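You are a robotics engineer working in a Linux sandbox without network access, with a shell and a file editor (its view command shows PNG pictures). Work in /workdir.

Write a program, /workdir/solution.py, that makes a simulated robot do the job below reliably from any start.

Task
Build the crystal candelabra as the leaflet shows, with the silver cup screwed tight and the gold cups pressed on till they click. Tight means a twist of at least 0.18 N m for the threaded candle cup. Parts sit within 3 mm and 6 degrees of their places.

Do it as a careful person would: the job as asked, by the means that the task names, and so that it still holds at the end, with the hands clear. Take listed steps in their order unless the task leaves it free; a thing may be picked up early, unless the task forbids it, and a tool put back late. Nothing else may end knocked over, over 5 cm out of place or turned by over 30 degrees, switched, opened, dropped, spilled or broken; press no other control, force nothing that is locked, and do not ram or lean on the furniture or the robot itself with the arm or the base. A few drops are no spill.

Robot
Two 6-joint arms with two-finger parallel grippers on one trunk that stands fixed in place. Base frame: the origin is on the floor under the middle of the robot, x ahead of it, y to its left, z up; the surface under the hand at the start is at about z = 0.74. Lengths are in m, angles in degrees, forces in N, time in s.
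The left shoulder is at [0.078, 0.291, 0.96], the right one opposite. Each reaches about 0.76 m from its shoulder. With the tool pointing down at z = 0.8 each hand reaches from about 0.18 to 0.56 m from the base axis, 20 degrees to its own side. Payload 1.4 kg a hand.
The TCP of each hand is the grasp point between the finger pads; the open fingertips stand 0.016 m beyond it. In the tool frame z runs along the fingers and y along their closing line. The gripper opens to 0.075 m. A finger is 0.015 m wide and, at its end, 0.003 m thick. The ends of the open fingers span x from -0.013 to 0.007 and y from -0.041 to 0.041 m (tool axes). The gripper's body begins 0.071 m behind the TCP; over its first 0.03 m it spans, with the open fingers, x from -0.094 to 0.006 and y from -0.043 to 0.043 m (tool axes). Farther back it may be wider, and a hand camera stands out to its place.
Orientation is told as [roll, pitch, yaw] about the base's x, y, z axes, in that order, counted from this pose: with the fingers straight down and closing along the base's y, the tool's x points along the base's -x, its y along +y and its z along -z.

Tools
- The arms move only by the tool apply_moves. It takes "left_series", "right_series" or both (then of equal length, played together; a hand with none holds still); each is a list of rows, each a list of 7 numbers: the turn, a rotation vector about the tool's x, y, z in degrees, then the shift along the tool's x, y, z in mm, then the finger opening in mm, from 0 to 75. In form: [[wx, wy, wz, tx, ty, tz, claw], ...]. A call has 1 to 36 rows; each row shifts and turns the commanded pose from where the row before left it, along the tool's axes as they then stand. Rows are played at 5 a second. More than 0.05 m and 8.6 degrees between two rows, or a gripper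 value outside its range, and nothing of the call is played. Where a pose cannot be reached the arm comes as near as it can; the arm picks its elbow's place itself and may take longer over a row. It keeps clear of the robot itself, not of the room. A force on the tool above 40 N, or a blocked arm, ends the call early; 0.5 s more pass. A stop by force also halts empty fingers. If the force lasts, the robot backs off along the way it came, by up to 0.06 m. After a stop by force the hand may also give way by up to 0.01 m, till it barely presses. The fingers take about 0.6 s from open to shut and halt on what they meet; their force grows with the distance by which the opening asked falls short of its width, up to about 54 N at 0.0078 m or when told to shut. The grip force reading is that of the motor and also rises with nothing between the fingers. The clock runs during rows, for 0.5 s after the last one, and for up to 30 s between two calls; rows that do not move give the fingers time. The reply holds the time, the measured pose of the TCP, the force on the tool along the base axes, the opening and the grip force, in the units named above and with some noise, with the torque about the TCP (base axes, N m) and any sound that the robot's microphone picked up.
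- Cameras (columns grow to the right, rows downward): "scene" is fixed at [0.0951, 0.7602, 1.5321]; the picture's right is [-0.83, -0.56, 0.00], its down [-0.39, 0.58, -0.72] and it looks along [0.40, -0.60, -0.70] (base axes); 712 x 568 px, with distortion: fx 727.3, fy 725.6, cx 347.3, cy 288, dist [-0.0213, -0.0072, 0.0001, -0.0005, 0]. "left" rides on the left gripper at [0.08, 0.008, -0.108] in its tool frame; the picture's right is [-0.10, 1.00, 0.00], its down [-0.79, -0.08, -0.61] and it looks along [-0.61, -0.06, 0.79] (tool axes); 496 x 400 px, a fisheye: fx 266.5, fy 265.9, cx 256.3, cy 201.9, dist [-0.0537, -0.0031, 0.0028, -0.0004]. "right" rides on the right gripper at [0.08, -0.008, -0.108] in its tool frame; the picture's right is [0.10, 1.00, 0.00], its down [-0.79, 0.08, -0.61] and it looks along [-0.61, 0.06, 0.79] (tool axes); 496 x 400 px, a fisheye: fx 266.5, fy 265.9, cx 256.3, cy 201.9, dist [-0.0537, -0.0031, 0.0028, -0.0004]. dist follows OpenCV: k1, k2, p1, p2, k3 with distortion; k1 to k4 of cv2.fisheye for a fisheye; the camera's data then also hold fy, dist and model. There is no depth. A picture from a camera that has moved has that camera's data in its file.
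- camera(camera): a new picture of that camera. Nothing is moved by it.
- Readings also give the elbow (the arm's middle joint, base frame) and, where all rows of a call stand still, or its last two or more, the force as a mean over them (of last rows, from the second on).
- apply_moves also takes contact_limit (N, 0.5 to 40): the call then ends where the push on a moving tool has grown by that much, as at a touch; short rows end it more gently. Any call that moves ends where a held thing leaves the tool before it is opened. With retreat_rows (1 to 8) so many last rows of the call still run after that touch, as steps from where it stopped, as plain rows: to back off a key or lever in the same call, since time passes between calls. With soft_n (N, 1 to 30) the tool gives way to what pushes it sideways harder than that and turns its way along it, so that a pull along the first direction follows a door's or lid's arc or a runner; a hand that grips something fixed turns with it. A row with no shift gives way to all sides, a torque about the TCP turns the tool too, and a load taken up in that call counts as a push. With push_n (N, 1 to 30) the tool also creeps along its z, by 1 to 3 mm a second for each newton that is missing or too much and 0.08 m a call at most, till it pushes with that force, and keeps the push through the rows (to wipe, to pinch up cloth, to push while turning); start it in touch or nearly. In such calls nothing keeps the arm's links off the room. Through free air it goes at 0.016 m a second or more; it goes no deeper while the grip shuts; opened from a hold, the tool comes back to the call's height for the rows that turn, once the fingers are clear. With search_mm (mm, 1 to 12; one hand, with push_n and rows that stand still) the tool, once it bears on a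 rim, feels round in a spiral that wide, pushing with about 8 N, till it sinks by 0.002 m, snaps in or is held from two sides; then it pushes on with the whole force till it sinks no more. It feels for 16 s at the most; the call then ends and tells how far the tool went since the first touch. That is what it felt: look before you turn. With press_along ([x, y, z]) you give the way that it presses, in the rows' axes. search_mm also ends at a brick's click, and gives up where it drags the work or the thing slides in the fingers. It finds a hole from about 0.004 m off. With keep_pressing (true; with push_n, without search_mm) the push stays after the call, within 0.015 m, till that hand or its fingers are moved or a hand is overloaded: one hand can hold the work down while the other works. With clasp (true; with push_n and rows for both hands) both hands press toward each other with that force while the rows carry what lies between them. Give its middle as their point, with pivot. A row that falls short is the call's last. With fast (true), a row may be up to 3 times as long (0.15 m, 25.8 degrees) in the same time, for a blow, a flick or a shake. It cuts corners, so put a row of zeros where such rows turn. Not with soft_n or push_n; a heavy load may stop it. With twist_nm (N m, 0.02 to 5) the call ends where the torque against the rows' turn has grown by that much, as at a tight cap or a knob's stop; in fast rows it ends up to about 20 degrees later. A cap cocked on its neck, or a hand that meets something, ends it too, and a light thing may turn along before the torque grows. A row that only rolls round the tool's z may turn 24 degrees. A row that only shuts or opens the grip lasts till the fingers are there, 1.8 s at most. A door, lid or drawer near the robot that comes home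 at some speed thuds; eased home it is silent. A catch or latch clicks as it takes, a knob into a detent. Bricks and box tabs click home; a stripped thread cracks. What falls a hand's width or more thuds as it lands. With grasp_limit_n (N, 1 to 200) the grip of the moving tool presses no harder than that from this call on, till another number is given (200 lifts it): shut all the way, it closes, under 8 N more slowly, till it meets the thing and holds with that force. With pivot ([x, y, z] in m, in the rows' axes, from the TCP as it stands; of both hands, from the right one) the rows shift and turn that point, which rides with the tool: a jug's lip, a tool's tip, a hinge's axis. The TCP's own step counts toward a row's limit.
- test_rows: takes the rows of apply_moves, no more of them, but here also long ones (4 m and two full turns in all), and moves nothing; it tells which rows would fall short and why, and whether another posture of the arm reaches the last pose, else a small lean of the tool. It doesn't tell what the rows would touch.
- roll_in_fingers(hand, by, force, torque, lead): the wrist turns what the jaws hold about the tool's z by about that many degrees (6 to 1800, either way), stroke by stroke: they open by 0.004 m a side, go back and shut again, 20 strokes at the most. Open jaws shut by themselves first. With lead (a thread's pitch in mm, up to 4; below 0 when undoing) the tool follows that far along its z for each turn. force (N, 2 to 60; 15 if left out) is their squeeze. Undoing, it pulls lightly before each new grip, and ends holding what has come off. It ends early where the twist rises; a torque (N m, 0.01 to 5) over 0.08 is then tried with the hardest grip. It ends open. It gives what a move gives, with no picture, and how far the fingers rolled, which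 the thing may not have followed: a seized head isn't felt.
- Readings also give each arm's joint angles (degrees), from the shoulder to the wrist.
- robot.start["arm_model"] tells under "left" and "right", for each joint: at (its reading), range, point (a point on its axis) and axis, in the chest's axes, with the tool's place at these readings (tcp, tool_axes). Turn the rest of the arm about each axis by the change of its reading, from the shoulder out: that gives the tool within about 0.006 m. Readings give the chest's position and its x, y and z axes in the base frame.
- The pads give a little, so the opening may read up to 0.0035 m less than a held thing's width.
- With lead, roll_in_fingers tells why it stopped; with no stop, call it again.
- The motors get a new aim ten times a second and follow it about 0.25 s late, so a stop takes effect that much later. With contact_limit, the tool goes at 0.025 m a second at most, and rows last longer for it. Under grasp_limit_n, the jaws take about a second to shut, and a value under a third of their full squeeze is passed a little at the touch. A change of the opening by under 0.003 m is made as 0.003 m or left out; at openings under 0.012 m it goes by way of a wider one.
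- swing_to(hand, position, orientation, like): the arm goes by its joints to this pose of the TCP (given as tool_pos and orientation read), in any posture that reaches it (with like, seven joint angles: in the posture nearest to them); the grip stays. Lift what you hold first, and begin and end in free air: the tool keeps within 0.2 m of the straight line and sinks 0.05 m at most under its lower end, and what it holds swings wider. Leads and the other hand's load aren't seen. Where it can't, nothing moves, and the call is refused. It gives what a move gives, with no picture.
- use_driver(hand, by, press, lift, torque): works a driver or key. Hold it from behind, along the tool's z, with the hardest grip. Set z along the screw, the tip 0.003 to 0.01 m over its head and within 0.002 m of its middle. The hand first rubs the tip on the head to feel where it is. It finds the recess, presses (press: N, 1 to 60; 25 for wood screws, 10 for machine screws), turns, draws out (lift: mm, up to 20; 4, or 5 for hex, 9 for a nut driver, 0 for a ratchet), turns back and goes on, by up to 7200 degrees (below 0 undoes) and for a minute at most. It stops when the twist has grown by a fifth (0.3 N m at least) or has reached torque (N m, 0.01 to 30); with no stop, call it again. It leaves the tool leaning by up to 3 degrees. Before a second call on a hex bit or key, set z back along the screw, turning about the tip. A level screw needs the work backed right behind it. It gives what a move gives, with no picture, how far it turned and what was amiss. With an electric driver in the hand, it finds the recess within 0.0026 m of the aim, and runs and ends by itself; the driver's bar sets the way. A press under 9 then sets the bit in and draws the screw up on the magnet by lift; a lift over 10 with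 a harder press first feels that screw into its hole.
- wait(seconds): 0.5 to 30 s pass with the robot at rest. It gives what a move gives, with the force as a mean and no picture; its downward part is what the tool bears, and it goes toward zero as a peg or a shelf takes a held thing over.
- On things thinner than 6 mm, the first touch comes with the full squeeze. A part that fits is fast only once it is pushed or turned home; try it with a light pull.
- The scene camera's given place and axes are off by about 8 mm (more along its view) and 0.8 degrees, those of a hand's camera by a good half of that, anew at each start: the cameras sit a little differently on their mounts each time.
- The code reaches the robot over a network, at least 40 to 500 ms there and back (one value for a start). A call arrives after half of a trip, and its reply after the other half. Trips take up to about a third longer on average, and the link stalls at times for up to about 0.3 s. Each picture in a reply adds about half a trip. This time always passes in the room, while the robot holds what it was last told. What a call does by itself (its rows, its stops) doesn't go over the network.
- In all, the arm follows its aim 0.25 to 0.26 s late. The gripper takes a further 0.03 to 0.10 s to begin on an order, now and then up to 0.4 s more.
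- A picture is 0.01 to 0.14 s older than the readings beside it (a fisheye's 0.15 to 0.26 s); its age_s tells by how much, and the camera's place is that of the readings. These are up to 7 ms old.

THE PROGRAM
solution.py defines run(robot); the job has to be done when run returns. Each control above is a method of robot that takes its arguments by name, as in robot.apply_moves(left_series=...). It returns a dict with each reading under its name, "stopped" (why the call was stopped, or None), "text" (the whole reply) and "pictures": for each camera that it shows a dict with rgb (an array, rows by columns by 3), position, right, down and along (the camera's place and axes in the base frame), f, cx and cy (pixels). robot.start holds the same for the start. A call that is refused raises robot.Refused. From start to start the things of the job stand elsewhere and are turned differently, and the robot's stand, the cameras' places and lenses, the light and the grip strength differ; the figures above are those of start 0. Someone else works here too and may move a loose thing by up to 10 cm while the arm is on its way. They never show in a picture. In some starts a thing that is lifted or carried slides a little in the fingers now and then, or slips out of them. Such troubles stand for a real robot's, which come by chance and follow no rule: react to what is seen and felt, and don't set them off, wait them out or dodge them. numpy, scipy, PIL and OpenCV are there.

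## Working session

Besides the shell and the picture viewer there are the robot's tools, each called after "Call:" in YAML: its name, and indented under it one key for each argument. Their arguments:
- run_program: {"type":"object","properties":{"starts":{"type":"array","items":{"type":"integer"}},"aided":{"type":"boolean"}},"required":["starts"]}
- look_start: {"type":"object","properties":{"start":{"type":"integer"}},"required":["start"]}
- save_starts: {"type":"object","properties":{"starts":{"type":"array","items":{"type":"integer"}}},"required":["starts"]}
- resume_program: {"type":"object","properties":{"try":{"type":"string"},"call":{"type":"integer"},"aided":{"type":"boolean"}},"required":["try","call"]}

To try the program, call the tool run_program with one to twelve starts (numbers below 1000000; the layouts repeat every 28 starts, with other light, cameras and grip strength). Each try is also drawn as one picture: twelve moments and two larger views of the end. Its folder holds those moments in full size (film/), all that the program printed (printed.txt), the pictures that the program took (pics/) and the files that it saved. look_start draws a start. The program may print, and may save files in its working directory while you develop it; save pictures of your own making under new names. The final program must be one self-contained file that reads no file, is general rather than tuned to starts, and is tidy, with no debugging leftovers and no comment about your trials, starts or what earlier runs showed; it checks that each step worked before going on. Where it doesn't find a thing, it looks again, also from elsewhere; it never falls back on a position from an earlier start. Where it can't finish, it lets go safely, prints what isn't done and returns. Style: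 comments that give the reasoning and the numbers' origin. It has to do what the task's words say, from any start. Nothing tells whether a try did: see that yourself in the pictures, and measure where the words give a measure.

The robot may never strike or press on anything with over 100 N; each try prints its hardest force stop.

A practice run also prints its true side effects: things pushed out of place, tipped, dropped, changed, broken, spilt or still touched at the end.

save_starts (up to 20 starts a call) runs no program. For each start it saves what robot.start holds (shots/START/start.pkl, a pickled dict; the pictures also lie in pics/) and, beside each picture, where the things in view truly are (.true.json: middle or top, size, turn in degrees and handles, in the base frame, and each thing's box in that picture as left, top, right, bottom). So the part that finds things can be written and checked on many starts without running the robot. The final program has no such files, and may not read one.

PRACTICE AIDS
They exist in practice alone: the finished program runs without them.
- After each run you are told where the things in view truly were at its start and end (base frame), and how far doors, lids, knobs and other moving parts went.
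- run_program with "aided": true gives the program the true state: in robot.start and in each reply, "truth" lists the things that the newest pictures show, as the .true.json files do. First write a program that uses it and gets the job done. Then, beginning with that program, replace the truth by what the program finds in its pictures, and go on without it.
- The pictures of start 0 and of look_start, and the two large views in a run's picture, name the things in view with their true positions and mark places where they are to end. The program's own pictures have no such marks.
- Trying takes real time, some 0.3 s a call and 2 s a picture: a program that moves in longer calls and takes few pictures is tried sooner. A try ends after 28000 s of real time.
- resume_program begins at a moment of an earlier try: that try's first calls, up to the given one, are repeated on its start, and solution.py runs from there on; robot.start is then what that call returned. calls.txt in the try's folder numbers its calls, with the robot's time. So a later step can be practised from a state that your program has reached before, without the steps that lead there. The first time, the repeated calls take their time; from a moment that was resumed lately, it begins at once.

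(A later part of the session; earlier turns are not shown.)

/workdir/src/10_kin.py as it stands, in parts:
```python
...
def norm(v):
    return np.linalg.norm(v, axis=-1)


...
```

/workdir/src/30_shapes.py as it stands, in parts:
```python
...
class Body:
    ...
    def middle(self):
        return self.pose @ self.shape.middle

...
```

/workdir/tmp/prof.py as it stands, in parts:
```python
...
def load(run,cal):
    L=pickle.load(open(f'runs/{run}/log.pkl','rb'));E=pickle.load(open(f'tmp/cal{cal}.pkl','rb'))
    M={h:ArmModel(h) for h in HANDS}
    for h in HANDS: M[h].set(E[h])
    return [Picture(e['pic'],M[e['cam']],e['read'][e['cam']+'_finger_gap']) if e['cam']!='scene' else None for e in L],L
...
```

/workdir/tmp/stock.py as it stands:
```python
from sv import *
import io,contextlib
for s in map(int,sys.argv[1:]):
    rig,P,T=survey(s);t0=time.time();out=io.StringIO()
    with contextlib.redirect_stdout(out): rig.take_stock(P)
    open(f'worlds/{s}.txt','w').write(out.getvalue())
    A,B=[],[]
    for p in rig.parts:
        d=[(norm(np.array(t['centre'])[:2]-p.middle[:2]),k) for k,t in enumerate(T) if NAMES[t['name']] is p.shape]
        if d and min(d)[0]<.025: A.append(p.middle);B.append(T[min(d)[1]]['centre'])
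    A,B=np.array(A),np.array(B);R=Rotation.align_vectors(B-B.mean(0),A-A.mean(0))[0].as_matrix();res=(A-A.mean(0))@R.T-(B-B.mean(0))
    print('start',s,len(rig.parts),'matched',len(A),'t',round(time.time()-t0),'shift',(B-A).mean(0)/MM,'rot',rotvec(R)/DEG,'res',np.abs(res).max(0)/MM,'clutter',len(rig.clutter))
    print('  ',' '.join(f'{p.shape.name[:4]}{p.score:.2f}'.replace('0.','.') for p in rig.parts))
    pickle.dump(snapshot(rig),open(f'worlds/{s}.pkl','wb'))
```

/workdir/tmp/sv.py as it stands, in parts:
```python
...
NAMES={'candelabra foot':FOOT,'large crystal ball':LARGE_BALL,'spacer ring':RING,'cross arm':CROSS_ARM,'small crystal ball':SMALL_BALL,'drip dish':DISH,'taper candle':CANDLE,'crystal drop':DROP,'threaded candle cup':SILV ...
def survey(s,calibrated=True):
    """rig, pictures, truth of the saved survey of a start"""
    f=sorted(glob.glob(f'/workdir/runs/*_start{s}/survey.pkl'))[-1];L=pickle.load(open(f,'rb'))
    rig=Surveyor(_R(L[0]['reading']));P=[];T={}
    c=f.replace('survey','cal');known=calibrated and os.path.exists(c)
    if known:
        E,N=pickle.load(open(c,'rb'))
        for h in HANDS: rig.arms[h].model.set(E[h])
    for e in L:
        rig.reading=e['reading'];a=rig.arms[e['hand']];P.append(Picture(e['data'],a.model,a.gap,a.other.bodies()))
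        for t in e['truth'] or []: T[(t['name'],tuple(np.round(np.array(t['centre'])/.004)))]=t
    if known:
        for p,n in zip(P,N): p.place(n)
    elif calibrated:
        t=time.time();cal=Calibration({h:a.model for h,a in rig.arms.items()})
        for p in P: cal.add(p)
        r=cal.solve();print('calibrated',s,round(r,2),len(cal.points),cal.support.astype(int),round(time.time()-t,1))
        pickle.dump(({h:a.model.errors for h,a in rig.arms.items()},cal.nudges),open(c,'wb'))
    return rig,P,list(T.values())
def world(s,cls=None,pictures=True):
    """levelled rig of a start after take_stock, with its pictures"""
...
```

Call:
run_program:
  starts: [1,8,10,11,13,14,15,16,17]
  aided: true

```text
start 1: the program ran to its end; ended at 120 s after 79 calls; force stops 0; side effects: none; picture: runs/032_start1/film.png
truly, at the start (base frame, m): candelabra foot middle [0.508, 0.027, 0.825], turned -95.0 degrees; large crystal ball middle [0.645, 0.146, 0.757], turned -31.0 degrees; spacer ring middle [0.353, -0.027, 0.747], turned 65.0 degrees; large crystal ball middle [0.397, 0.055, 0.757], turned 87.0 degrees; cross arm middle [0.366, 0.286, 0.761], turned 76.0 degrees; small crystal ball middle [0.515, 0.273, 0.755], turned -24.0 degrees; drip dish middle [0.54, -0.105, 0.746], turned 180.0 degrees; drip dish middle [0.418, -0.307, 0.746], turned 49.0 degrees; drip dish middle [0.329, -0.27, 0.746], turned 23.0 degrees; taper candle middle [0.64, -0.11, 0.798], turned -93.0 degrees; taper candle middle [0.637, -0.172, 0.798], turned -93.0 degrees; taper candle middle [0.634, -0.234, 0.798], turned -93.0 degrees; crystal drop middle [0.699, 0.472, 0.746], turned 75.0 degrees; crystal drop middle [0.646, 0.072, 0.746], turned -92.0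 degrees; crystal drop middle [0.618, 0.47, 0.746], turned 40.0 degrees; crystal drop middle [0.558, 0.147, 0.746], turned 102.0 degrees
truly, at the end (base frame, m): candelabra foot middle [0.508, 0.027, 0.825], turned -95.0 degrees; large crystal ball middle [0.645, 0.146, 0.757], turned -31.0 degrees; spacer ring middle [0.353, -0.027, 0.747], turned 65.0 degrees; large crystal ball middle [0.397, 0.055, 0.757], turned 87.0 degrees; cross arm middle [0.366, 0.286, 0.761], turned 76.0 degrees; small crystal ball middle [0.515, 0.273, 0.755], turned -24.0 degrees; drip dish middle [0.54, -0.105, 0.746], turned 180.0 degrees; drip dish middle [0.418, -0.307, 0.746], turned 49.0 degrees; drip dish middle [0.329, -0.27, 0.746], turned 23.0 degrees; taper candle middle [0.64, -0.11, 0.798], turned -93.0 degrees; taper candle middle [0.637, -0.172, 0.798], turned -93.0 degrees; taper candle middle [0.634, -0.234, 0.798], turned -93.0 degrees; crystal drop middle [0.699, 0.472, 0.746], turned 75.0 degrees; crystal drop middle [0.646, 0.072, 0.746], turned -92.0 degrees; crystal drop middle [0.618, 0.47, 0.746], turned 40.0 degrees; crystal drop middle [0.558, 0.147, 0.746], turned 102.0 degrees

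start 8: the program ran to its end; ended at 112 s after 79 calls; force stops 0; side effects: none; picture: runs/032_start8/film.png
truly, at the start (base frame, m): candelabra foot middle [0.466, -0.003, 0.825], turned -86.0 degrees; large crystal ball middle [0.67, 0.268, 0.757], turned -123.0 degrees; spacer ring middle [0.346, -0.205, 0.747], turned 101.0 degrees; large crystal ball middle [0.362, -0.137, 0.757], turned -98.0 degrees; cross arm middle [0.378, 0.324, 0.761], turned 84.0 degrees; small crystal ball middle [0.332, 0.126, 0.755], turned 129.0 degrees; drip dish middle [0.258, -0.092, 0.746], turned -110.0 degrees; drip dish middle [0.512, -0.129, 0.746], turned -96.0 degrees; drip dish middle [0.334, -0.452, 0.746], turned 106.0 degrees; taper candle middle [0.535, -0.232, 0.798], turned -103.0 degrees; taper candle middle [0.521, -0.293, 0.798], turned -103.0 degrees; taper candle middle [0.507, -0.353, 0.798], turned -103.0 degrees; crystal drop middle [0.638, 0.368, 0.746], turned 58.0 degrees; crystal drop middle [0.336, 0.053, 0.746], turned -74.0 degrees; crystal drop middle [0.6, 0.107, 0.746], turned -70.0 degrees; crystal drop middle [0.587, 0.192, 0.746], turned 33.0 degrees
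truly, at the end (base frame, m): candelabra foot middle [0.466, -0.003, 0.825], turned -86.0 degrees; large crystal ball middle [0.67, 0.268, 0.757], turned -123.0 degrees; spacer ring middle [0.346, -0.205, 0.747], turned 101.0 degrees; large crystal ball middle [0.362, -0.137, 0.757], turned -98.0 degrees; cross arm middle [0.378, 0.324, 0.761], turned 84.0 degrees; small crystal ball middle [0.332, 0.126, 0.755], turned 129.0 degrees; drip dish middle [0.258, -0.092, 0.746], turned -110.0 degrees; drip dish middle [0.512, -0.129, 0.746], turned -96.0 degrees; drip dish middle [0.334, -0.452, 0.746], turned 106.0 degrees; taper candle middle [0.535, -0.232, 0.798], turned -103.0 degrees; taper candle middle [0.521, -0.293, 0.798], turned -103.0 degrees; taper candle middle [0.507, -0.353, 0.798], turned -103.0 degrees; crystal drop middle [0.638, 0.368, 0.746], turned 58.0 degrees; crystal drop middle [0.336, 0.053, 0.746], turned -74.0 degrees; crystal drop middle [0.6, 0.107, 0.746], turned -70.0 degrees; crystal drop middle [0.587, 0.192, 0.746], turned 33.0 degrees

start 10: the program ran to its end; ended at 137 s after 79 calls; force stops 0; side effects: none; picture: runs/032_start10/film.png
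truly, at the start (base frame, m): candelabra foot middle [0.534, 0.028, 0.825], turned 90.0 degrees; large crystal ball middle [0.526, 0.147, 0.757], turned 78.0 degrees; spacer ring middle [0.397, -0.008, 0.747], turned 137.0 degrees; large crystal ball middle [0.472, -0.215, 0.757], turned -89.0 degrees; cross arm middle [0.375, 0.175, 0.761], turned -90.0 degrees; small crystal ball middle [0.617, 0.415, 0.755], turned -127.0 degrees; drip dish middle [0.382, -0.214, 0.746], turned -97.0 degrees; drip dish middle [0.278, -0.229, 0.746], turned -47.0 degrees; drip dish middle [0.376, -0.407, 0.746], turned 22.0 degrees; taper candle middle [0.573, -0.168, 0.798], turned -97.0 degrees; taper candle middle [0.566, -0.23, 0.798], turned -97.0 degrees; taper candle middle [0.558, -0.291, 0.798], turned -97.0 degrees; crystal drop middle [0.36, 0.422, 0.746], turned 43.0 degrees; crystal drop middle [0.526, 0.36, 0.746], turned -81.0 degrees; crystal drop middle [0.447, 0.382, 0.746], turned -132.0 degrees; crystal drop middle [0.299, -0.021, 0.746], turned -69.0 degrees
truly, at the end (base frame, m): candelabra foot middle [0.534, 0.028, 0.825], turned 90.0 degrees; large crystal ball middle [0.526, 0.147, 0.757], turned 78.0 degrees; spacer ring middle [0.397, -0.008, 0.747], turned 137.0 degrees; large crystal ball middle [0.472, -0.215, 0.757], turned -89.0 degrees; cross arm middle [0.375, 0.175, 0.761], turned -90.0 degrees; small crystal ball middle [0.617, 0.415, 0.755], turned -127.0 degrees; drip dish middle [0.382, -0.214, 0.746], turned -97.0 degrees; drip dish middle [0.278, -0.229, 0.746], turned -47.0 degrees; drip dish middle [0.376, -0.407, 0.746], turned 22.0 degrees; taper candle middle [0.573, -0.168, 0.798], turned -97.0 degrees; taper candle middle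 [0.566, -0.23, 0.798], turned -97.0 degrees; taper candle middle [0.558, -0.291, 0.798], turned -97.0 degrees; crystal drop middle [0.526, 0.36, 0.746], turned -81.0 degrees; crystal drop middle [0.447, 0.382, 0.746], turned -132.0 degrees; crystal drop middle [0.299, -0.021, 0.746], turned -69.0 degrees; threaded candle cup middle [0.41, -0.324, 0.754], turned -166.0 degrees

start 11: the program ran to its end; ended at 113 s after 79 calls; force stops 0; side effects: none; picture: runs/032_start11/film.png
truly, at the start (base frame, m): candelabra foot middle [0.33, -0.008, 0.825], turned 11.0 degrees; large crystal ball middle [0.576, 0.415, 0.757], turned 69.0 degrees; spacer ring middle [0.617, 0.526, 0.747], turned 39.0 degrees; large crystal ball middle [0.367, 0.13, 0.757], turned -55.0 degrees; cross arm middle [0.261, 0.369, 0.761], turned -102.0 degrees; small crystal ball middle [0.437, 0.165, 0.755], turned 169.0 degrees; drip dish middle [0.207, 0.051, 0.746], turned -4.0 degrees; drip dish middle [0.258, -0.288, 0.746], turned 132.0 degrees; drip dish middle [0.328, -0.19, 0.746], turned -36.0 degrees; taper candle middle [0.457, -0.142, 0.798], turned -88.0 degrees; taper candle middle [0.459, -0.204, 0.798], turned -88.0 degrees; taper candle middle [0.46, -0.266, 0.798], turned -88.0 degrees; crystal drop middle [0.385, 0.34, 0.746], turned 159.0 degrees; crystal drop middle [0.636, 0.415, 0.746], turned -171.0 degrees; crystal drop middle [0.267, 0.546, 0.746], turned -99.0 degrees; crystal drop middle [0.517, 0.105, 0.746], turned 176.0 degrees
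truly, at the end (base frame, m): candelabra foot middle [0.33, -0.008, 0.825], turned 11.0 degrees; large crystal ball middle [0.576, 0.415, 0.757], turned 69.0 degrees; spacer ring middle [0.617, 0.526, 0.747], turned 39.0 degrees; large crystal ball middle [0.367, 0.13, 0.757], turned -55.0 degrees; cross arm middle [0.261, 0.369, 0.761], turned -102.0 degrees; small crystal ball middle [0.437, 0.165, 0.755], turned 169.0 degrees; drip dish middle [0.258, -0.288, 0.746], turned 132.0 degrees; drip dish middle [0.328, -0.19, 0.746], turned -36.0 degrees; taper candle middle [0.457, -0.142, 0.798], turned -88.0 degrees; taper candle middle [0.459, -0.204, 0.798], turned -88.0 degrees; taper candle middle [0.46, -0.266, 0.798], turned -88.0 degrees; crystal drop middle [0.385, 0.34, 0.746], turned 159.0 degrees; crystal drop middle [0.636, 0.415, 0.746], turned -171.0 degrees; crystal drop middle [0.267, 0.546, 0.746], turned -99.0 degrees; crystal drop middle [0.517, 0.105, 0.746], turned 176.0 degrees; threaded candle cup middle [0.533, 0.03, 0.754], turned 32.0 degrees

start 13: the program ran to its end; ended at 110 s after 79 calls; force stops 0; side effects: none; picture: runs/032_start13/film.png
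truly, at the start (base frame, m): candelabra foot middle [0.514, -0.022, 0.825], turned 54.0 degrees; large crystal ball middle [0.532, 0.133, 0.757], turned 83.0 degrees; spacer ring middle [0.21, 0.066, 0.747], turned 19.0 degrees; large crystal ball middle [0.345, 0.525, 0.757], turned 23.0 degrees; cross arm middle [0.297, 0.282, 0.761], turned -96.0 degrees; small crystal ball middle [0.666, 0.319, 0.755], turned 60.0 degrees; drip dish middle [0.282, -0.194, 0.746], turned 19.0 degrees; drip dish middle [0.292, -0.31, 0.746], turned 101.0 degrees; drip dish middle [0.295, -0.082, 0.746], turned 73.0 degrees; taper candle middle [0.558, -0.181, 0.798], turned -99.0 degrees; taper candle middle [0.548, -0.242, 0.798], turned -99.0 degrees; taper candle middle [0.538, -0.303, 0.798], turned -99.0 degrees; crystal drop middle [0.43, 0.469, 0.746], turned 67.0 degrees; crystal drop middle [0.478, 0.328, 0.746], turned -30.0 degrees; crystal drop middle [0.433, 0.226, 0.746], turned 44.0 degrees; crystal drop middle [0.348, 0.031, 0.746], turned 86.0 degrees
truly, at the end (base frame, m): candelabra foot middle [0.514, -0.022, 0.825], turned 54.0 degrees; large crystal ball middle [0.532, 0.133, 0.757], turned 83.0 degrees; spacer ring middle [0.21, 0.066, 0.747], turned 19.0 degrees; large crystal ball middle [0.345, 0.525, 0.757], turned 23.0 degrees; cross arm middle [0.297, 0.282, 0.761], turned -96.0 degrees; small crystal ball middle [0.666, 0.319, 0.755], turned 60.0 degrees; drip dish middle [0.282, -0.194, 0.746], turned 19.0 degrees; drip dish middle [0.292, -0.31, 0.746], turned 101.0 degrees; drip dish middle [0.295, -0.082, 0.746], turned 73.0 degrees; taper candle middle [0.558, -0.181, 0.798], turned -99.0 degrees; taper candle middle [0.548, -0.242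, 0.798], turned -99.0 degrees; taper candle middle [0.538, -0.303, 0.798], turned -99.0 degrees; crystal drop middle [0.43, 0.469, 0.746], turned 67.0 degrees; crystal drop middle [0.478, 0.328, 0.746], turned -30.0 degrees; crystal drop middle [0.433, 0.226, 0.746], turned 44.0 degrees; crystal drop middle [0.348, 0.031, 0.746], turned 86.0 degrees

start 14: the program ran to its end; ended at 111 s after 79 calls; force stops 0; side effects: none; picture: runs/032_start14/film.png
truly, at the start (base frame, m): candelabra foot middle [0.529, 0.06, 0.825], turned 75.0 degrees; large crystal ball middle [0.479, 0.471, 0.757], turned -131.0 degrees; spacer ring middle [0.623, 0.287, 0.747], turned -85.0 degrees; large crystal ball middle [0.44, 0.208, 0.757], turned -159.0 degrees; cross arm middle [0.325, 0.275, 0.761], turned -90.0 degrees; small crystal ball middle [0.362, -0.036, 0.755], turned 129.0 degrees; drip dish middle [0.392, -0.422, 0.746], turned 160.0 degrees; drip dish middle [0.373, -0.119, 0.746], turned 118.0 degrees; drip dish middle [0.245, -0.139, 0.746], turned -161.0 degrees; taper candle middle [0.572, -0.11, 0.798], turned -107.0 degrees; taper candle middle [0.554, -0.169, 0.798], turned -107.0 degrees; taper candle middle [0.536, -0.228, 0.798], turned -107.0 degrees; crystal drop middle [0.466, 0.367, 0.746], turned -99.0 degrees; crystal drop middle [0.619, 0.365, 0.746], turned 145.0 degrees; crystal drop middle [0.504, 0.2, 0.746], turned 5.0 degrees; crystal drop middle [0.372, 0.047, 0.746], turned 141.0 degrees
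truly, at the end (base frame, m): candelabra foot middle [0.529, 0.06, 0.825], turned 75.0 degrees; large crystal ball middle [0.479, 0.471, 0.757], turned -131.0 degrees; spacer ring middle [0.623, 0.287, 0.747], turned -85.0 degrees; large crystal ball middle [0.44, 0.208, 0.757], turned -159.0 degrees; cross arm middle [0.325, 0.275, 0.761], turned -90.0 degrees; small crystal ball middle [0.362, -0.036, 0.755], turned 129.0 degrees; drip dish middle [0.392, -0.422, 0.746], turned 160.0 degrees; drip dish middle [0.373, -0.119, 0.746], turned 118.0 degrees; drip dish middle [0.245, -0.139, 0.746], turned -161.0 degrees; taper candle middle [0.572, -0.11, 0.798], turned -107.0 degrees; taper candle middle [0.554, -0.169, 0.798], turned -107.0 degrees; taper candle middle [0.536, -0.228, 0.798], turned -107.0 degrees; crystal drop middle [0.466, 0.367, 0.746], turned -99.0 degrees; crystal drop middle [0.619, 0.365, 0.746], turned 145.0 degrees; crystal drop middle [0.504, 0.2, 0.746], turned 5.0 degrees; crystal drop middle [0.372, 0.047, 0.746], turned 141.0 degrees

start 15: the program ran to its end; ended at 116 s after 79 calls; force stops 0; side effects: none; picture: runs/032_start15/film.png
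truly, at the start (base frame, m): candelabra foot middle [0.578, -0.078, 0.825], turned 6.0 degrees; large crystal ball middle [0.517, 0.378, 0.757], turned -13.0 degrees; spacer ring middle [0.48, 0.123, 0.747], turned 93.0 degrees; large crystal ball middle [0.613, 0.079, 0.757], turned 118.0 degrees; cross arm middle [0.334, 0.184, 0.761], turned 112.0 degrees; small crystal ball middle [0.721, 0.373, 0.755], turned 40.0 degrees; drip dish middle [0.332, -0.029, 0.746], turned 165.0 degrees; drip dish middle [0.435, -0.028, 0.746], turned -136.0 degrees; drip dish middle [0.34, -0.162, 0.746], turned 69.0 degrees; taper candle middle [0.518, -0.224, 0.798], turned -92.0 degrees; taper candle middle [0.516, -0.286, 0.798], turned -92.0 degrees; taper candle middle [0.513, -0.348, 0.798], turned -92.0 degrees; crystal drop middle [0.523, 0.182, 0.746], turned -55.0 degrees; crystal drop middle [0.539, 0.074, 0.746], turned -5.0 degrees; crystal drop middle [0.49, 0.069, 0.746], turned 9.0 degrees; crystal drop middle [0.698, 0.281, 0.746], turned 160.0 degrees
truly, at the end (base frame, m): candelabra foot middle [0.578, -0.078, 0.825], turned 6.0 degrees; large crystal ball middle [0.517, 0.378, 0.757], turned -13.0 degrees; spacer ring middle [0.48, 0.123, 0.747], turned 93.0 degrees; large crystal ball middle [0.613, 0.079, 0.757], turned 118.0 degrees; cross arm middle [0.334, 0.184, 0.761], turned 112.0 degrees; small crystal ball middle [0.721, 0.373, 0.755], turned 40.0 degrees; drip dish middle [0.332, -0.029, 0.746], turned 165.0 degrees; drip dish middle [0.435, -0.028, 0.746], turned -136.0 degrees; drip dish middle [0.34, -0.162, 0.746], turned 69.0 degrees; taper candle middle [0.518, -0.224, 0.798], turned -92.0 degrees; taper candle middle [0.516,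 -0.286, 0.798], turned -92.0 degrees; taper candle middle [0.513, -0.348, 0.798], turned -92.0 degrees; crystal drop middle [0.523, 0.182, 0.746], turned -55.0 degrees; crystal drop middle [0.539, 0.074, 0.746], turned -5.0 degrees; crystal drop middle [0.49, 0.069, 0.746], turned 9.0 degrees; crystal drop middle [0.698, 0.281, 0.746], turned 160.0 degrees

start 16: the program ran to its end; ended at 127 s after 79 calls; force stops 0; side effects: none; picture: runs/032_start16/film.png
truly, at the start (base frame, m): candelabra foot middle [0.513, 0.015, 0.825], turned -88.0 degrees; large crystal ball middle [0.604, 0.162, 0.757], turned -130.0 degrees; spacer ring middle [0.285, -0.064, 0.747], turned 61.0 degrees; large crystal ball middle [0.637, 0.079, 0.757], turned 151.0 degrees; cross arm middle [0.332, 0.244, 0.761], turned -92.0 degrees; small crystal ball middle [0.463, 0.521, 0.755], turned 147.0 degrees; drip dish middle [0.421, -0.126, 0.746], turned -90.0 degrees; drip dish middle [0.391, 0.029, 0.746], turned -105.0 degrees; drip dish middle [0.29, 0.028, 0.746], turned 84.0 degrees; taper candle middle [0.629, -0.149, 0.798], turned -113.0 degrees; taper candle middle [0.605, -0.206, 0.798], turned -113.0 degrees; taper candle middle [0.581, -0.263, 0.798], turned -113.0 degrees; crystal drop middle [0.493, 0.324, 0.746], turned -30.0 degrees; crystal drop middle [0.51, 0.22, 0.746], turned 174.0 degrees; crystal drop middle [0.631, -0.055, 0.746], turned 163.0 degrees; crystal drop middle [0.489, 0.44, 0.746], turned 169.0 degrees
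truly, at the end (base frame, m): candelabra foot middle [0.513, 0.015, 0.825], turned -88.0 degrees; large crystal ball middle [0.604, 0.162, 0.757], turned -130.0 degrees; spacer ring middle [0.285, -0.064, 0.747], turned 61.0 degrees; large crystal ball middle [0.637, 0.079, 0.757], turned 151.0 degrees; cross arm middle [0.332, 0.244, 0.761], turned -92.0 degrees; small crystal ball middle [0.463, 0.521, 0.755], turned 147.0 degrees; drip dish middle [0.421, -0.126, 0.746], turned -90.0 degrees; drip dish middle [0.391, 0.029, 0.746], turned -105.0 degrees; drip dish middle [0.29, 0.028, 0.746], turned 84.0 degrees; taper candle middle [0.629, -0.149, 0.798], turned -113.0 degrees; taper candle middle [0.605, -0.206, 0.798], turned -113.0 degrees; taper candle middle [0.581, -0.263, 0.798], turned -113.0 degrees; crystal drop middle [0.493, 0.324, 0.746], turned -30.0 degrees; crystal drop middle [0.51, 0.22, 0.746], turned 174.0 degrees; crystal drop middle [0.631, -0.055, 0.746], turned 163.0 degrees; crystal drop middle [0.489, 0.44, 0.746], turned 169.0 degrees

start 17: the program ran to its end; ended at 123 s after 79 calls; force stops 0; side effects: none; picture: runs/032_start17/film.png
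truly, at the start (base frame, m): candelabra foot middle [0.523, 0.004, 0.825], turned -80.0 degrees; large crystal ball middle [0.458, 0.463, 0.757], turned 89.0 degrees; spacer ring middle [0.532, -0.159, 0.747], turned 110.0 degrees; large crystal ball middle [0.366, -0.074, 0.757], turned 19.0 degrees; cross arm middle [0.386, 0.279, 0.761], turned 92.0 degrees; small crystal ball middle [0.653, 0.079, 0.755], turned -164.0 degrees; drip dish middle [0.417, -0.235, 0.746], turned 25.0 degrees; drip dish middle [0.314, -0.181, 0.746], turned 130.0 degrees; drip dish middle [0.494, -0.362, 0.746], turned -51.0 degrees; taper candle middle [0.595, -0.213, 0.798], turned -90.0 degrees; taper candle middle [0.594, -0.275, 0.798], turned -90.0 degrees; taper candle middle [0.594, -0.337, 0.798], turned -90.0 degrees; crystal drop middle [0.456, 0.267, 0.746], turned 97.0 degrees; crystal drop middle [0.521, 0.207, 0.746], turned -81.0 degrees; crystal drop middle [0.565, 0.479, 0.746], turned 50.0 degrees; crystal drop middle [0.426, -0.115, 0.746], turned 29.0 degrees
truly, at the end (base frame, m): candelabra foot middle [0.523, 0.004, 0.825], turned -80.0 degrees; large crystal ball middle [0.458, 0.463, 0.757], turned 89.0 degrees; spacer ring middle [0.532, -0.159, 0.747], turned 110.0 degrees; large crystal ball middle [0.366, -0.074, 0.757], turned 19.0 degrees; cross arm middle [0.386, 0.279, 0.761], turned 92.0 degrees; small crystal ball middle [0.653, 0.079, 0.755], turned -164.0 degrees; drip dish middle [0.417, -0.235, 0.746], turned 25.0 degrees; drip dish middle [0.314, -0.181, 0.746], turned 130.0 degrees; drip dish middle [0.494, -0.362, 0.746], turned -51.0 degrees; taper candle middle [0.595, -0.213, 0.798], turned -90.0 degrees; taper candle middle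 [0.594, -0.275, 0.798], turned -90.0 degrees; taper candle middle [0.594, -0.337, 0.798], turned -90.0 degrees; crystal drop middle [0.456, 0.267, 0.746], turned 97.0 degrees; crystal drop middle [0.521, 0.207, 0.746], turned -81.0 degrees; crystal drop middle [0.565, 0.479, 0.746], turned 50.0 degrees; crystal drop middle [0.426, -0.115, 0.746], turned 29.0 degrees
```

Call:
run_program:
  starts: [18,19,20,21,23,24,25,26,27]
  aided: true

```text
start 18: the program ran to its end; ended at 117 s after 79 calls; force stops 0; side effects: none; picture: runs/033_start18/film.png
truly, at the start (base frame, m): candelabra foot middle [0.458, 0.081, 0.825], turned -88.0 degrees; large crystal ball middle [0.424, 0.354, 0.757], turned -35.0 degrees; spacer ring middle [0.434, 0.568, 0.747], turned -55.0 degrees; large crystal ball middle [0.594, 0.059, 0.757], turned -99.0 degrees; cross arm middle [0.286, 0.4, 0.761], turned -92.0 degrees; small crystal ball middle [0.399, 0.201, 0.755], turned 121.0 degrees; drip dish middle [0.466, -0.073, 0.746], turned -85.0 degrees; drip dish middle [0.28, 0.146, 0.746], turned 97.0 degrees; drip dish middle [0.54, -0.339, 0.746], turned 136.0 degrees; taper candle middle [0.409, -0.169, 0.798], turned -77.0 degrees; taper candle middle [0.423, -0.23, 0.798], turned -77.0 degrees; taper candle middle [0.437, -0.29, 0.798], turned -77.0 degrees; crystal drop middle [0.441, 0.47, 0.746], turned -141.0 degrees; crystal drop middle [0.563, 0.124, 0.746], turned 141.0 degrees; crystal drop middle [0.509, 0.203, 0.746], turned 52.0 degrees; crystal drop middle [0.254, 0.03, 0.746], turned 26.0 degrees
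truly, at the end (base frame, m): candelabra foot middle [0.458, 0.081, 0.825], turned -88.0 degrees; large crystal ball middle [0.424, 0.354, 0.757], turned -35.0 degrees; spacer ring middle [0.434, 0.568, 0.747], turned -55.0 degrees; large crystal ball middle [0.594, 0.059, 0.757], turned -99.0 degrees; cross arm middle [0.286, 0.4, 0.761], turned -92.0 degrees; small crystal ball middle [0.399, 0.201, 0.755], turned 121.0 degrees; drip dish middle [0.466, -0.073, 0.746], turned -85.0 degrees; drip dish middle [0.28, 0.146, 0.746], turned 97.0 degrees; drip dish middle [0.54, -0.339, 0.746], turned 136.0 degrees; taper candle middle [0.409, -0.169, 0.798], turned -77.0 degrees; taper candle middle [0.423, -0.23, 0.798], turned -77.0 degrees; taper candle middle [0.437, -0.29, 0.798], turned -77.0 degrees; crystal drop middle [0.441, 0.47, 0.746], turned -141.0 degrees; crystal drop middle [0.563, 0.124, 0.746], turned 141.0 degrees; crystal drop middle [0.509, 0.203, 0.746], turned 52.0 degrees; crystal drop middle [0.254, 0.03, 0.746], turned 26.0 degrees

start 19: the program ran to its end; ended at 115 s after 79 calls; force stops 0; side effects: none; picture: runs/033_start19/film.png
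truly, at the start (base frame, m): candelabra foot middle [0.41, -0.06, 0.825], turned -90.0 degrees; large crystal ball middle [0.382, 0.181, 0.757], turned 9.0 degrees; spacer ring middle [0.366, -0.195, 0.747], turned 158.0 degrees; large crystal ball middle [0.628, 0.235, 0.757], turned 98.0 degrees; cross arm middle [0.24, 0.07, 0.761], turned 85.0 degrees; small crystal ball middle [0.408, 0.409, 0.755], turned 55.0 degrees; drip dish middle [0.274, -0.136, 0.746], turned 73.0 degrees; drip dish middle [0.246, -0.46, 0.746], turned -124.0 degrees; drip dish middle [0.26, -0.338, 0.746], turned 160.0 degrees; taper candle middle [0.362, -0.269, 0.798], turned -88.0 degrees; taper candle middle [0.365, -0.331, 0.798], turned -88.0 degrees; taper candle middle [0.367, -0.393, 0.798], turned -88.0 degrees; crystal drop middle [0.323, 0.303, 0.746], turned -75.0 degrees; crystal drop middle [0.399, 0.097, 0.746], turned -4.0 degrees; crystal drop middle [0.493, 0.339, 0.746], turned -114.0 degrees; threaded candle cup middle [0.518, -0.2, 0.754], turned 140.0 degrees
truly, at the end (base frame, m): candelabra foot middle [0.41, -0.06, 0.825], turned -90.0 degrees; large crystal ball middle [0.382, 0.181, 0.757], turned 9.0 degrees; spacer ring middle [0.366, -0.195, 0.747], turned 158.0 degrees; large crystal ball middle [0.628, 0.235, 0.757], turned 98.0 degrees; cross arm middle [0.24, 0.07, 0.761], turned 85.0 degrees; small crystal ball middle [0.408, 0.409, 0.755], turned 55.0 degrees; drip dish middle [0.274, -0.136, 0.746], turned 73.0 degrees; drip dish middle [0.246, -0.46, 0.746], turned -124.0 degrees; drip dish middle [0.26, -0.338, 0.746], turned 160.0 degrees; taper candle middle [0.362, -0.269, 0.798], turned -88.0 degrees; taper candle middle [0.365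, -0.331, 0.798], turned -88.0 degrees; taper candle middle [0.367, -0.393, 0.798], turned -88.0 degrees; crystal drop middle [0.323, 0.303, 0.746], turned -75.0 degrees; crystal drop middle [0.399, 0.097, 0.746], turned -4.0 degrees; crystal drop middle [0.493, 0.339, 0.746], turned -114.0 degrees; threaded candle cup middle [0.518, -0.2, 0.754], turned 140.0 degrees

start 20: the program ran to its end; ended at 108 s after 79 calls; force stops 0; side effects: none; picture: runs/033_start20/film.png
truly, at the start (base frame, m): candelabra foot middle [0.459, -0.054, 0.825], turned -90.0 degrees; large crystal ball middle [0.439, 0.404, 0.757], turned 76.0 degrees; spacer ring middle [0.56, 0.112, 0.747], turned 57.0 degrees; large crystal ball middle [0.48, 0.098, 0.757], turned -29.0 degrees; cross arm middle [0.307, 0.277, 0.761], turned -82.0 degrees; small crystal ball middle [0.445, 0.331, 0.755], turned -60.0 degrees; drip dish middle [0.525, -0.178, 0.746], turned 93.0 degrees; drip dish middle [0.272, -0.018, 0.746], turned 101.0 degrees; drip dish middle [0.565, -0.381, 0.746], turned -1.0 degrees; taper candle middle [0.453, -0.323, 0.798], turned -95.0 degrees; taper candle middle [0.448, -0.385, 0.798], turned -95.0 degrees; taper candle middle [0.443, -0.446, 0.798], turned -95.0 degrees; crystal drop middle [0.447, 0.185, 0.746], turned 22.0 degrees; crystal drop middle [0.492, 0.223, 0.746], turned 0.0 degrees; crystal drop middle [0.596, -0.027, 0.746], turned 147.0 degrees; crystal drop middle [0.597, -0.093, 0.746], turned -55.0 degrees
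truly, at the end (base frame, m): candelabra foot middle [0.459, -0.054, 0.825], turned -90.0 degrees; large crystal ball middle [0.439, 0.404, 0.757], turned 76.0 degrees; spacer ring middle [0.56, 0.112, 0.747], turned 57.0 degrees; large crystal ball middle [0.48, 0.098, 0.757], turned -29.0 degrees; cross arm middle [0.307, 0.277, 0.761], turned -82.0 degrees; small crystal ball middle [0.445, 0.331, 0.755], turned -60.0 degrees; drip dish middle [0.525, -0.178, 0.746], turned 93.0 degrees; drip dish middle [0.272, -0.018, 0.746], turned 101.0 degrees; drip dish middle [0.565, -0.381, 0.746], turned -1.0 degrees; taper candle middle [0.453, -0.323, 0.798], turned -95.0 degrees; taper candle middle [0.448, -0.385, 0.798], turned -95.0 degrees; taper candle middle [0.443, -0.446, 0.798], turned -95.0 degrees; crystal drop middle [0.447, 0.185, 0.746], turned 22.0 degrees; crystal drop middle [0.492, 0.223, 0.746], turned 0.0 degrees; crystal drop middle [0.596, -0.027, 0.746], turned 147.0 degrees; crystal drop middle [0.597, -0.093, 0.746], turned -55.0 degrees

start 21: the program ran to its end; ended at 109 s after 79 calls; force stops 0; side effects: none; picture: runs/033_start21/film.png
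truly, at the start (base frame, m): candelabra foot middle [0.431, -0.042, 0.825], turned 172.0 degrees; large crystal ball middle [0.421, 0.154, 0.757], turned -105.0 degrees; spacer ring middle [0.344, 0.079, 0.747], turned 10.0 degrees; large crystal ball middle [0.531, 0.452, 0.757], turned 29.0 degrees; cross arm middle [0.292, 0.246, 0.761], turned -91.0 degrees; small crystal ball middle [0.63, 0.216, 0.755], turned 106.0 degrees; drip dish middle [0.424, -0.406, 0.746], turned -89.0 degrees; drip dish middle [0.229, 0.049, 0.746], turned 74.0 degrees; drip dish middle [0.237, -0.094, 0.746], turned 96.0 degrees; taper candle middle [0.583, -0.204, 0.798], turned -114.0 degrees; taper candle middle [0.558, -0.261, 0.798], turned -114.0 degrees; taper candle middle [0.533, -0.317, 0.798], turned -114.0 degrees; crystal drop middle [0.709, 0.329, 0.746], turned 79.0 degrees; crystal drop middle [0.424, 0.266, 0.746], turned -50.0 degrees; crystal drop middle [0.579, 0.029, 0.746], turned -78.0 degrees; crystal drop middle [0.454, 0.345, 0.746], turned 165.0 degrees
truly, at the end (base frame, m): candelabra foot middle [0.431, -0.042, 0.825], turned 172.0 degrees; large crystal ball middle [0.421, 0.154, 0.757], turned -105.0 degrees; spacer ring middle [0.344, 0.079, 0.747], turned 10.0 degrees; large crystal ball middle [0.531, 0.452, 0.757], turned 29.0 degrees; cross arm middle [0.292, 0.246, 0.761], turned -91.0 degrees; small crystal ball middle [0.63, 0.216, 0.755], turned 106.0 degrees; drip dish middle [0.424, -0.406, 0.746], turned -89.0 degrees; drip dish middle [0.229, 0.049, 0.746], turned 74.0 degrees; drip dish middle [0.237, -0.094, 0.746], turned 96.0 degrees; taper candle middle [0.583, -0.204, 0.798], turned -114.0 degrees; taper candle middle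 [0.558, -0.261, 0.798], turned -114.0 degrees; taper candle middle [0.533, -0.317, 0.798], turned -114.0 degrees; crystal drop middle [0.709, 0.329, 0.746], turned 79.0 degrees; crystal drop middle [0.424, 0.266, 0.746], turned -50.0 degrees; crystal drop middle [0.579, 0.029, 0.746], turned -78.0 degrees; crystal drop middle [0.454, 0.345, 0.746], turned 165.0 degrees

start 23: the program ran to its end; ended at 139 s after 79 calls; force stops 0; side effects: none; picture: runs/033_start23/film.png
truly, at the start (base frame, m): candelabra foot middle [0.466, -0.021, 0.825], turned -80.0 degrees; large crystal ball middle [0.586, 0.516, 0.757], turned -139.0 degrees; spacer ring middle [0.245, 0.083, 0.747], turned -13.0 degrees; large crystal ball middle [0.509, 0.136, 0.757], turned 125.0 degrees; cross arm middle [0.313, 0.347, 0.761], turned 84.0 degrees; small crystal ball middle [0.444, 0.276, 0.755], turned -107.0 degrees; drip dish middle [0.326, -0.144, 0.746], turned 32.0 degrees; drip dish middle [0.342, -0.302, 0.746], turned -6.0 degrees; drip dish middle [0.295, -0.399, 0.746], turned 156.0 degrees; taper candle middle [0.515, -0.178, 0.798], turned -90.0 degrees; taper candle middle [0.515, -0.24, 0.798], turned -90.0 degrees; taper candle middle [0.515, -0.302, 0.798], turned -90.0 degrees; crystal drop middle [0.643, 0.396, 0.746], turned 88.0 degrees; crystal drop middle [0.663, 0.335, 0.746], turned 135.0 degrees; crystal drop middle [0.671, 0.268, 0.746], turned 45.0 degrees; crystal drop middle [0.339, 0.049, 0.746], turned 50.0 degrees
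truly, at the end (base frame, m): candelabra foot middle [0.466, -0.021, 0.825], turned -80.0 degrees; large crystal ball middle [0.586, 0.516, 0.757], turned -139.0 degrees; spacer ring middle [0.245, 0.083, 0.747], turned -13.0 degrees; large crystal ball middle [0.509, 0.136, 0.757], turned 125.0 degrees; cross arm middle [0.313, 0.347, 0.761], turned 84.0 degrees; small crystal ball middle [0.444, 0.276, 0.755], turned -107.0 degrees; drip dish middle [0.326, -0.144, 0.746], turned 32.0 degrees; drip dish middle [0.342, -0.302, 0.746], turned -6.0 degrees; drip dish middle [0.295, -0.399, 0.746], turned 156.0 degrees; taper candle middle [0.515, -0.178, 0.798], turned -90.0 degrees; taper candle middle [0.515, -0.24, 0.798], turned -90.0 degrees; taper candle middle [0.515, -0.302, 0.798], turned -90.0 degrees; crystal drop middle [0.643, 0.396, 0.746], turned 88.0 degrees; crystal drop middle [0.663, 0.335, 0.746], turned 135.0 degrees; crystal drop middle [0.671, 0.268, 0.746], turned 45.0 degrees; crystal drop middle [0.339, 0.049, 0.746], turned 50.0 degrees

start 24: the program ran to its end; ended at 124 s after 79 calls; force stops 0; side effects: none; picture: runs/033_start24/film.png
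truly, at the start (base frame, m): candelabra foot middle [0.559, -0.079, 0.825], turned 44.0 degrees; large crystal ball middle [0.379, 0.374, 0.757], turned -125.0 degrees; spacer ring middle [0.404, -0.124, 0.747], turned 24.0 degrees; large crystal ball middle [0.589, 0.063, 0.757], turned -1.0 degrees; cross arm middle [0.356, 0.157, 0.761], turned -88.0 degrees; small crystal ball middle [0.479, 0.195, 0.755], turned -160.0 degrees; drip dish middle [0.328, -0.219, 0.746], turned -124.0 degrees; drip dish middle [0.541, -0.222, 0.746], turned -3.0 degrees; drip dish middle [0.308, -0.4, 0.746], turned 41.0 degrees; taper candle middle [0.465, -0.322, 0.798], turned -115.0 degrees; taper candle middle [0.439, -0.378, 0.798], turned -115.0 degrees; taper candle middle [0.413, -0.434, 0.798], turned -115.0 degrees; crystal drop middle [0.487, 0.262, 0.746], turned 95.0 degrees; crystal drop middle [0.518, 0.345, 0.746], turned -96.0 degrees; crystal drop middle [0.496, 0.117, 0.746], turned -146.0 degrees; crystal drop middle [0.637, 0.101, 0.746], turned 173.0 degrees
truly, at the end (base frame, m): candelabra foot middle [0.559, -0.079, 0.825], turned 44.0 degrees; large crystal ball middle [0.379, 0.374, 0.757], turned -125.0 degrees; spacer ring middle [0.404, -0.124, 0.747], turned 24.0 degrees; large crystal ball middle [0.589, 0.063, 0.757], turned -1.0 degrees; cross arm middle [0.356, 0.157, 0.761], turned -88.0 degrees; small crystal ball middle [0.479, 0.195, 0.755], turned -160.0 degrees; drip dish middle [0.328, -0.219, 0.746], turned -124.0 degrees; drip dish middle [0.541, -0.222, 0.746], turned -3.0 degrees; drip dish middle [0.308, -0.4, 0.746], turned 41.0 degrees; taper candle middle [0.465, -0.322, 0.798], turned -115.0 degrees; taper candle middle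 [0.439, -0.378, 0.798], turned -115.0 degrees; taper candle middle [0.413, -0.434, 0.798], turned -115.0 degrees; crystal drop middle [0.487, 0.262, 0.746], turned 95.0 degrees; crystal drop middle [0.518, 0.345, 0.746], turned -96.0 degrees; crystal drop middle [0.496, 0.117, 0.746], turned -146.0 degrees; crystal drop middle [0.637, 0.101, 0.746], turned 173.0 degrees

start 25: the program ran to its end; ended at 134 s after 79 calls; force stops 0; side effects: none; picture: runs/033_start25/film.png
truly, at the start (base frame, m): candelabra foot middle [0.521, -0.138, 0.825], turned 70.0 degrees; large crystal ball middle [0.518, -0.001, 0.757], turned -113.0 degrees; spacer ring middle [0.485, 0.137, 0.747], turned 64.0 degrees; large crystal ball middle [0.403, 0.075, 0.757], turned 70.0 degrees; cross arm middle [0.397, 0.318, 0.761], turned -96.0 degrees; small crystal ball middle [0.626, 0.218, 0.755], turned 146.0 degrees; drip dish middle [0.37, -0.266, 0.746], turned 121.0 degrees; drip dish middle [0.271, -0.022, 0.746], turned -71.0 degrees; drip dish middle [0.362, -0.507, 0.746], turned 121.0 degrees; taper candle middle [0.592, -0.309, 0.798], turned -111.0 degrees; taper candle middle [0.57, -0.367, 0.798], turned -111.0 degrees; taper candle middle [0.547, -0.424, 0.798], turned -111.0 degrees; crystal drop middle [0.549, 0.315, 0.746], turned 93.0 degrees; crystal drop middle [0.576, 0.39, 0.746], turned -122.0 degrees; crystal drop middle [0.728, 0.228, 0.746], turned 179.0 degrees; crystal drop middle [0.395, -0.134, 0.746], turned -154.0 degrees
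truly, at the end (base frame, m): candelabra foot middle [0.521, -0.138, 0.825], turned 70.0 degrees; large crystal ball middle [0.518, -0.001, 0.757], turned -113.0 degrees; spacer ring middle [0.485, 0.137, 0.747], turned 64.0 degrees; large crystal ball middle [0.403, 0.075, 0.757], turned 70.0 degrees; cross arm middle [0.397, 0.318, 0.761], turned -96.0 degrees; small crystal ball middle [0.626, 0.218, 0.755], turned 146.0 degrees; drip dish middle [0.37, -0.266, 0.746], turned 121.0 degrees; drip dish middle [0.271, -0.022, 0.746], turned -71.0 degrees; drip dish middle [0.362, -0.507, 0.746], turned 121.0 degrees; taper candle middle [0.592, -0.309, 0.798], turned -111.0 degrees; taper candle middle [0.57, -0.367, 0.798], turned -111.0 degrees; taper candle middle [0.547, -0.424, 0.798], turned -111.0 degrees; crystal drop middle [0.549, 0.315, 0.746], turned 93.0 degrees; crystal drop middle [0.576, 0.39, 0.746], turned -122.0 degrees; crystal drop middle [0.728, 0.228, 0.746], turned 179.0 degrees; crystal drop middle [0.395, -0.134, 0.746], turned -154.0 degrees

start 26: the program ran to its end; ended at 113 s after 79 calls; force stops 0; side effects: none; picture: runs/033_start26/film.png
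truly, at the start (base frame, m): candelabra foot middle [0.414, -0.031, 0.825], turned -137.0 degrees; large crystal ball middle [0.529, 0.428, 0.757], turned -95.0 degrees; spacer ring middle [0.212, 0.12, 0.747], turned -17.0 degrees; large crystal ball middle [0.57, 0.024, 0.757], turned -26.0 degrees; cross arm middle [0.325, 0.225, 0.761], turned -90.0 degrees; small crystal ball middle [0.434, 0.305, 0.755], turned -94.0 degrees; drip dish middle [0.293, -0.418, 0.746], turned -70.0 degrees; drip dish middle [0.357, -0.215, 0.746], turned -92.0 degrees; drip dish middle [0.268, -0.102, 0.746], turned 15.0 degrees; taper candle middle [0.53, -0.273, 0.798], turned -57.0 degrees; taper candle middle [0.563, -0.325, 0.798], turned -57.0 degrees; taper candle middle [0.597, -0.377, 0.798], turned -57.0 degrees; crystal drop middle [0.678, 0.392, 0.746], turned -130.0 degrees; crystal drop middle [0.506, 0.096, 0.746], turned -132.0 degrees; crystal drop middle [0.438, 0.15, 0.746], turned -38.0 degrees; threaded candle cup middle [0.428, -0.261, 0.754], turned -36.0 degrees
truly, at the end (base frame, m): candelabra foot middle [0.414, -0.031, 0.825], turned -137.0 degrees; large crystal ball middle [0.529, 0.428, 0.757], turned -95.0 degrees; spacer ring middle [0.212, 0.12, 0.747], turned -17.0 degrees; large crystal ball middle [0.57, 0.024, 0.757], turned -26.0 degrees; cross arm middle [0.325, 0.225, 0.761], turned -90.0 degrees; small crystal ball middle [0.434, 0.305, 0.755], turned -94.0 degrees; drip dish middle [0.293, -0.418, 0.746], turned -70.0 degrees; drip dish middle [0.357, -0.215, 0.746], turned -92.0 degrees; drip dish middle [0.268, -0.102, 0.746], turned 15.0 degrees; taper candle middle [0.53, -0.273, 0.798], turned -57.0 degrees; taper candle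 middle [0.563, -0.325, 0.798], turned -57.0 degrees; taper candle middle [0.597, -0.377, 0.798], turned -57.0 degrees; crystal drop middle [0.678, 0.392, 0.746], turned -130.0 degrees; crystal drop middle [0.506, 0.096, 0.746], turned -132.0 degrees; crystal drop middle [0.438, 0.15, 0.746], turned -38.0 degrees; threaded candle cup middle [0.428, -0.261, 0.754], turned -36.0 degrees

start 27: the program ran to its end; ended at 128 s after 79 calls; force stops 0; side effects: none; picture: runs/033_start27/film.png
truly, at the start (base frame, m): candelabra foot middle [0.561, 0.029, 0.825], turned 140.0 degrees; large crystal ball middle [0.703, 0.424, 0.757], turned 23.0 degrees; spacer ring middle [0.648, 0.526, 0.747], turned 76.0 degrees; large crystal ball middle [0.39, 0.155, 0.757], turned -161.0 degrees; cross arm middle [0.345, 0.332, 0.761], turned -89.0 degrees; small crystal ball middle [0.469, 0.202, 0.755], turned -2.0 degrees; drip dish middle [0.291, 0.016, 0.746], turned -88.0 degrees; drip dish middle [0.408, -0.058, 0.746], turned 103.0 degrees; drip dish middle [0.456, -0.173, 0.746], turned 15.0 degrees; taper candle middle [0.575, -0.139, 0.798], turned -69.0 degrees; taper candle middle [0.597, -0.197, 0.798], turned -69.0 degrees; taper candle middle [0.619, -0.255, 0.798], turned -69.0 degrees; crystal drop middle [0.423, 0.08, 0.746], turned -61.0 degrees; crystal drop middle [0.496, 0.393, 0.746], turned 5.0 degrees; crystal drop middle [0.476, 0.499, 0.746], turned 117.0 degrees; crystal drop middle [0.453, 0.284, 0.746], turned 173.0 degrees
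truly, at the end (base frame, m): candelabra foot middle [0.561, 0.029, 0.825], turned 140.0 degrees; large crystal ball middle [0.703, 0.424, 0.757], turned 23.0 degrees; spacer ring middle [0.648, 0.526, 0.747], turned 76.0 degrees; large crystal ball middle [0.39, 0.155, 0.757], turned -161.0 degrees; cross arm middle [0.345, 0.332, 0.761], turned -89.0 degrees; small crystal ball middle [0.469, 0.202, 0.755], turned -2.0 degrees; drip dish middle [0.291, 0.016, 0.746], turned -88.0 degrees; drip dish middle [0.408, -0.058, 0.746], turned 103.0 degrees; drip dish middle [0.456, -0.173, 0.746], turned 15.0 degrees; taper candle middle [0.575, -0.139, 0.798], turned -69.0 degrees; taper candle middle [0.597, -0.197, 0.798], turned -69.0 degrees; taper candle middle [0.619, -0.255, 0.798], turned -69.0 degrees; crystal drop middle [0.423, 0.08, 0.746], turned -61.0 degrees; crystal drop middle [0.496, 0.393, 0.746], turned 5.0 degrees; crystal drop middle [0.476, 0.499, 0.746], turned 117.0 degrees; crystal drop middle [0.453, 0.284, 0.746], turned 173.0 degrees
```

```bash
cd /workdir/tmp; export OMP_NUM_THREADS=1 OPENBLAS_NUM_THREADS=1; sed -i "s/print('calibrated',s,round(r,2),len(cal.points),cal.support.astype(int),round(time.time()-t,1))/print('calibrated',s,round(r,2),len(cal.points),int(cal.support.min()),round(time.time()-t,1))/" sv.py; (timeout 570 python3 stock.py 1 8 10 11 13 14 15 16 17 > s1.txt 2>&1 &  timeout 570 python3 stock.py 18 19 20 21 23 24 25 26 27 > s2.txt 2>&1; wait); cat s1.txt s2.txt
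```

```text
(no output)
```

```bash
cd /workdir/tmp; ls -la worlds/*.pkl | awk '{print $8,$9}' | tr '\n' ' '; ls ../runs/03[23]*/cal.pkl | wc -l; free -m
```

```text
05:00 worlds/0.pkl 05:09 worlds/1.pkl 05:12 worlds/10.pkl 05:13 worlds/11.pkl 05:01 worlds/12.pkl 05:14 worlds/13.pkl 05:15 worlds/14.pkl 05:16 worlds/15.pkl 05:17 worlds/16.pkl 05:10 worlds/18.pkl 05:11 worlds/19.pkl 05:00 worlds/2.pkl 05:12 worlds/20.pkl 05:13 worlds/21.pkl 05:02 worlds/22.pkl 05:14 worlds/23.pkl 05:15 worlds/24.pkl 05:16 worlds/25.pkl 05:17 worlds/26.pkl 05:01 worlds/3.pkl 05:01 worlds/4.pkl 05:02 worlds/5.pkl 05:00 worlds/6.pkl 05:00 worlds/7.pkl 05:10 worlds/8.pkl 05:01 worlds/9.pkl 16
               total        used        free      shared  buff/cache   available
Mem:            3984         332        3282          13         601        3652
Swap:              0           0           0
```

```bash
cd /workdir/tmp; export OMP_NUM_THREADS=1 OPENBLAS_NUM_THREADS=1; (python3 -u stock.py 17 > s1.txt 2>&1 &  python3 -u stock.py 27 > s2.txt 2>&1; wait); cat s1.txt s2.txt
cat > chk.py <<'E'
from sv import *
for s in range(28):
    rig=world(s,pictures=False)
    L=pickle.load(open(sorted(glob.glob(f'/workdir/runs/*_start{s}/survey.pkl'))[-1],'rb'));T={}
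    for e in L:
        for t in e['truth'] or []: T[(t['name'],tuple(np.round(np.array(t['centre'])/.004)))]=t
    T=list(T.values());bad=[]
    for t in T:
        d=[norm(np.array(t['centre'])[:2]-p.middle[:2]) for p in rig.parts if NAMES[t['name']] is p.shape]
        if not d or min(d)>.025: bad.append((t['name'],t['centre'][:2]))
    print(s,len(rig.parts),len(T),bad,' '.join(f'{p.shape.name[:4]}{p.score:.2f}' for p in rig.parts if p.score<.25))
E
python3 chk.py
```

```text
calibrated 17 0.23 688 0 37.8
start 17 21 matched 16 t 31 shift [-2.66  3.67 -0.1 ] rot [-0.02 -0.02  0.57] res [1.55 1.39 0.32] clutter 12960
   foot.60 cros.53 empt.65 cand.82 cand.55 cand.59 cand.59 smal.43 larg.46 larg.42 drip.56 drip.53 drip.53 drop.39 drop.33 drop.31 drop.28 spac.50 gold.37 gold.37 silv.32
calibrated 27 0.24 656 0 38.1
start 27 21 matched 17 t 29 shift [ 7.53  0.73 -0.13] rot [-0.01 -0.06  0.02] res [1.81 1.12 0.31] clutter 12153
   foot.58 cros.53 empt.64 cand.81 cand.62 cand.61 cand.60 smal.47 larg.42 larg.36 drip.59 drip.56 drip.47 drop.37 drop.34 drop.33 drop.29 spac.49 gold.40 gold.37 silv.32
0 21 17 [] 
1 21 16 [] drop0.23
2 21 18 [] 
3 21 17 [('candelabra foot', [0.536, 0.137])] 
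4 21 16 [] 
5 21 16 [] drop0.24
6 21 16 [] 
7 21 18 [('candelabra foot', [0.455, 0.094])] 
8 21 16 [] drop0.24
9 21 16 [] 
10 21 16 [] silv0.21
11 21 17 [] 
12 21 16 [] 
13 21 16 [('spacer ring', [0.21, 0.066])] spac0.19
14 21 17 [] silv0.24
15 21 16 [] 
16 21 16 [] silv0.24
17 21 16 [] 
18 21 16 [] silv0.23
19 21 17 [] 
20 21 16 [] drop0.25 drop0.20
21 21 17 [] 
22 21 16 [] drop0.24
23 21 16 [] 
24 20 16 [] drop0.23 gold0.24
25 20 17 [('crystal drop', [0.549, 0.315])] drop0.24
26 21 17 [] drop0.24
27 21 17 [] 
```

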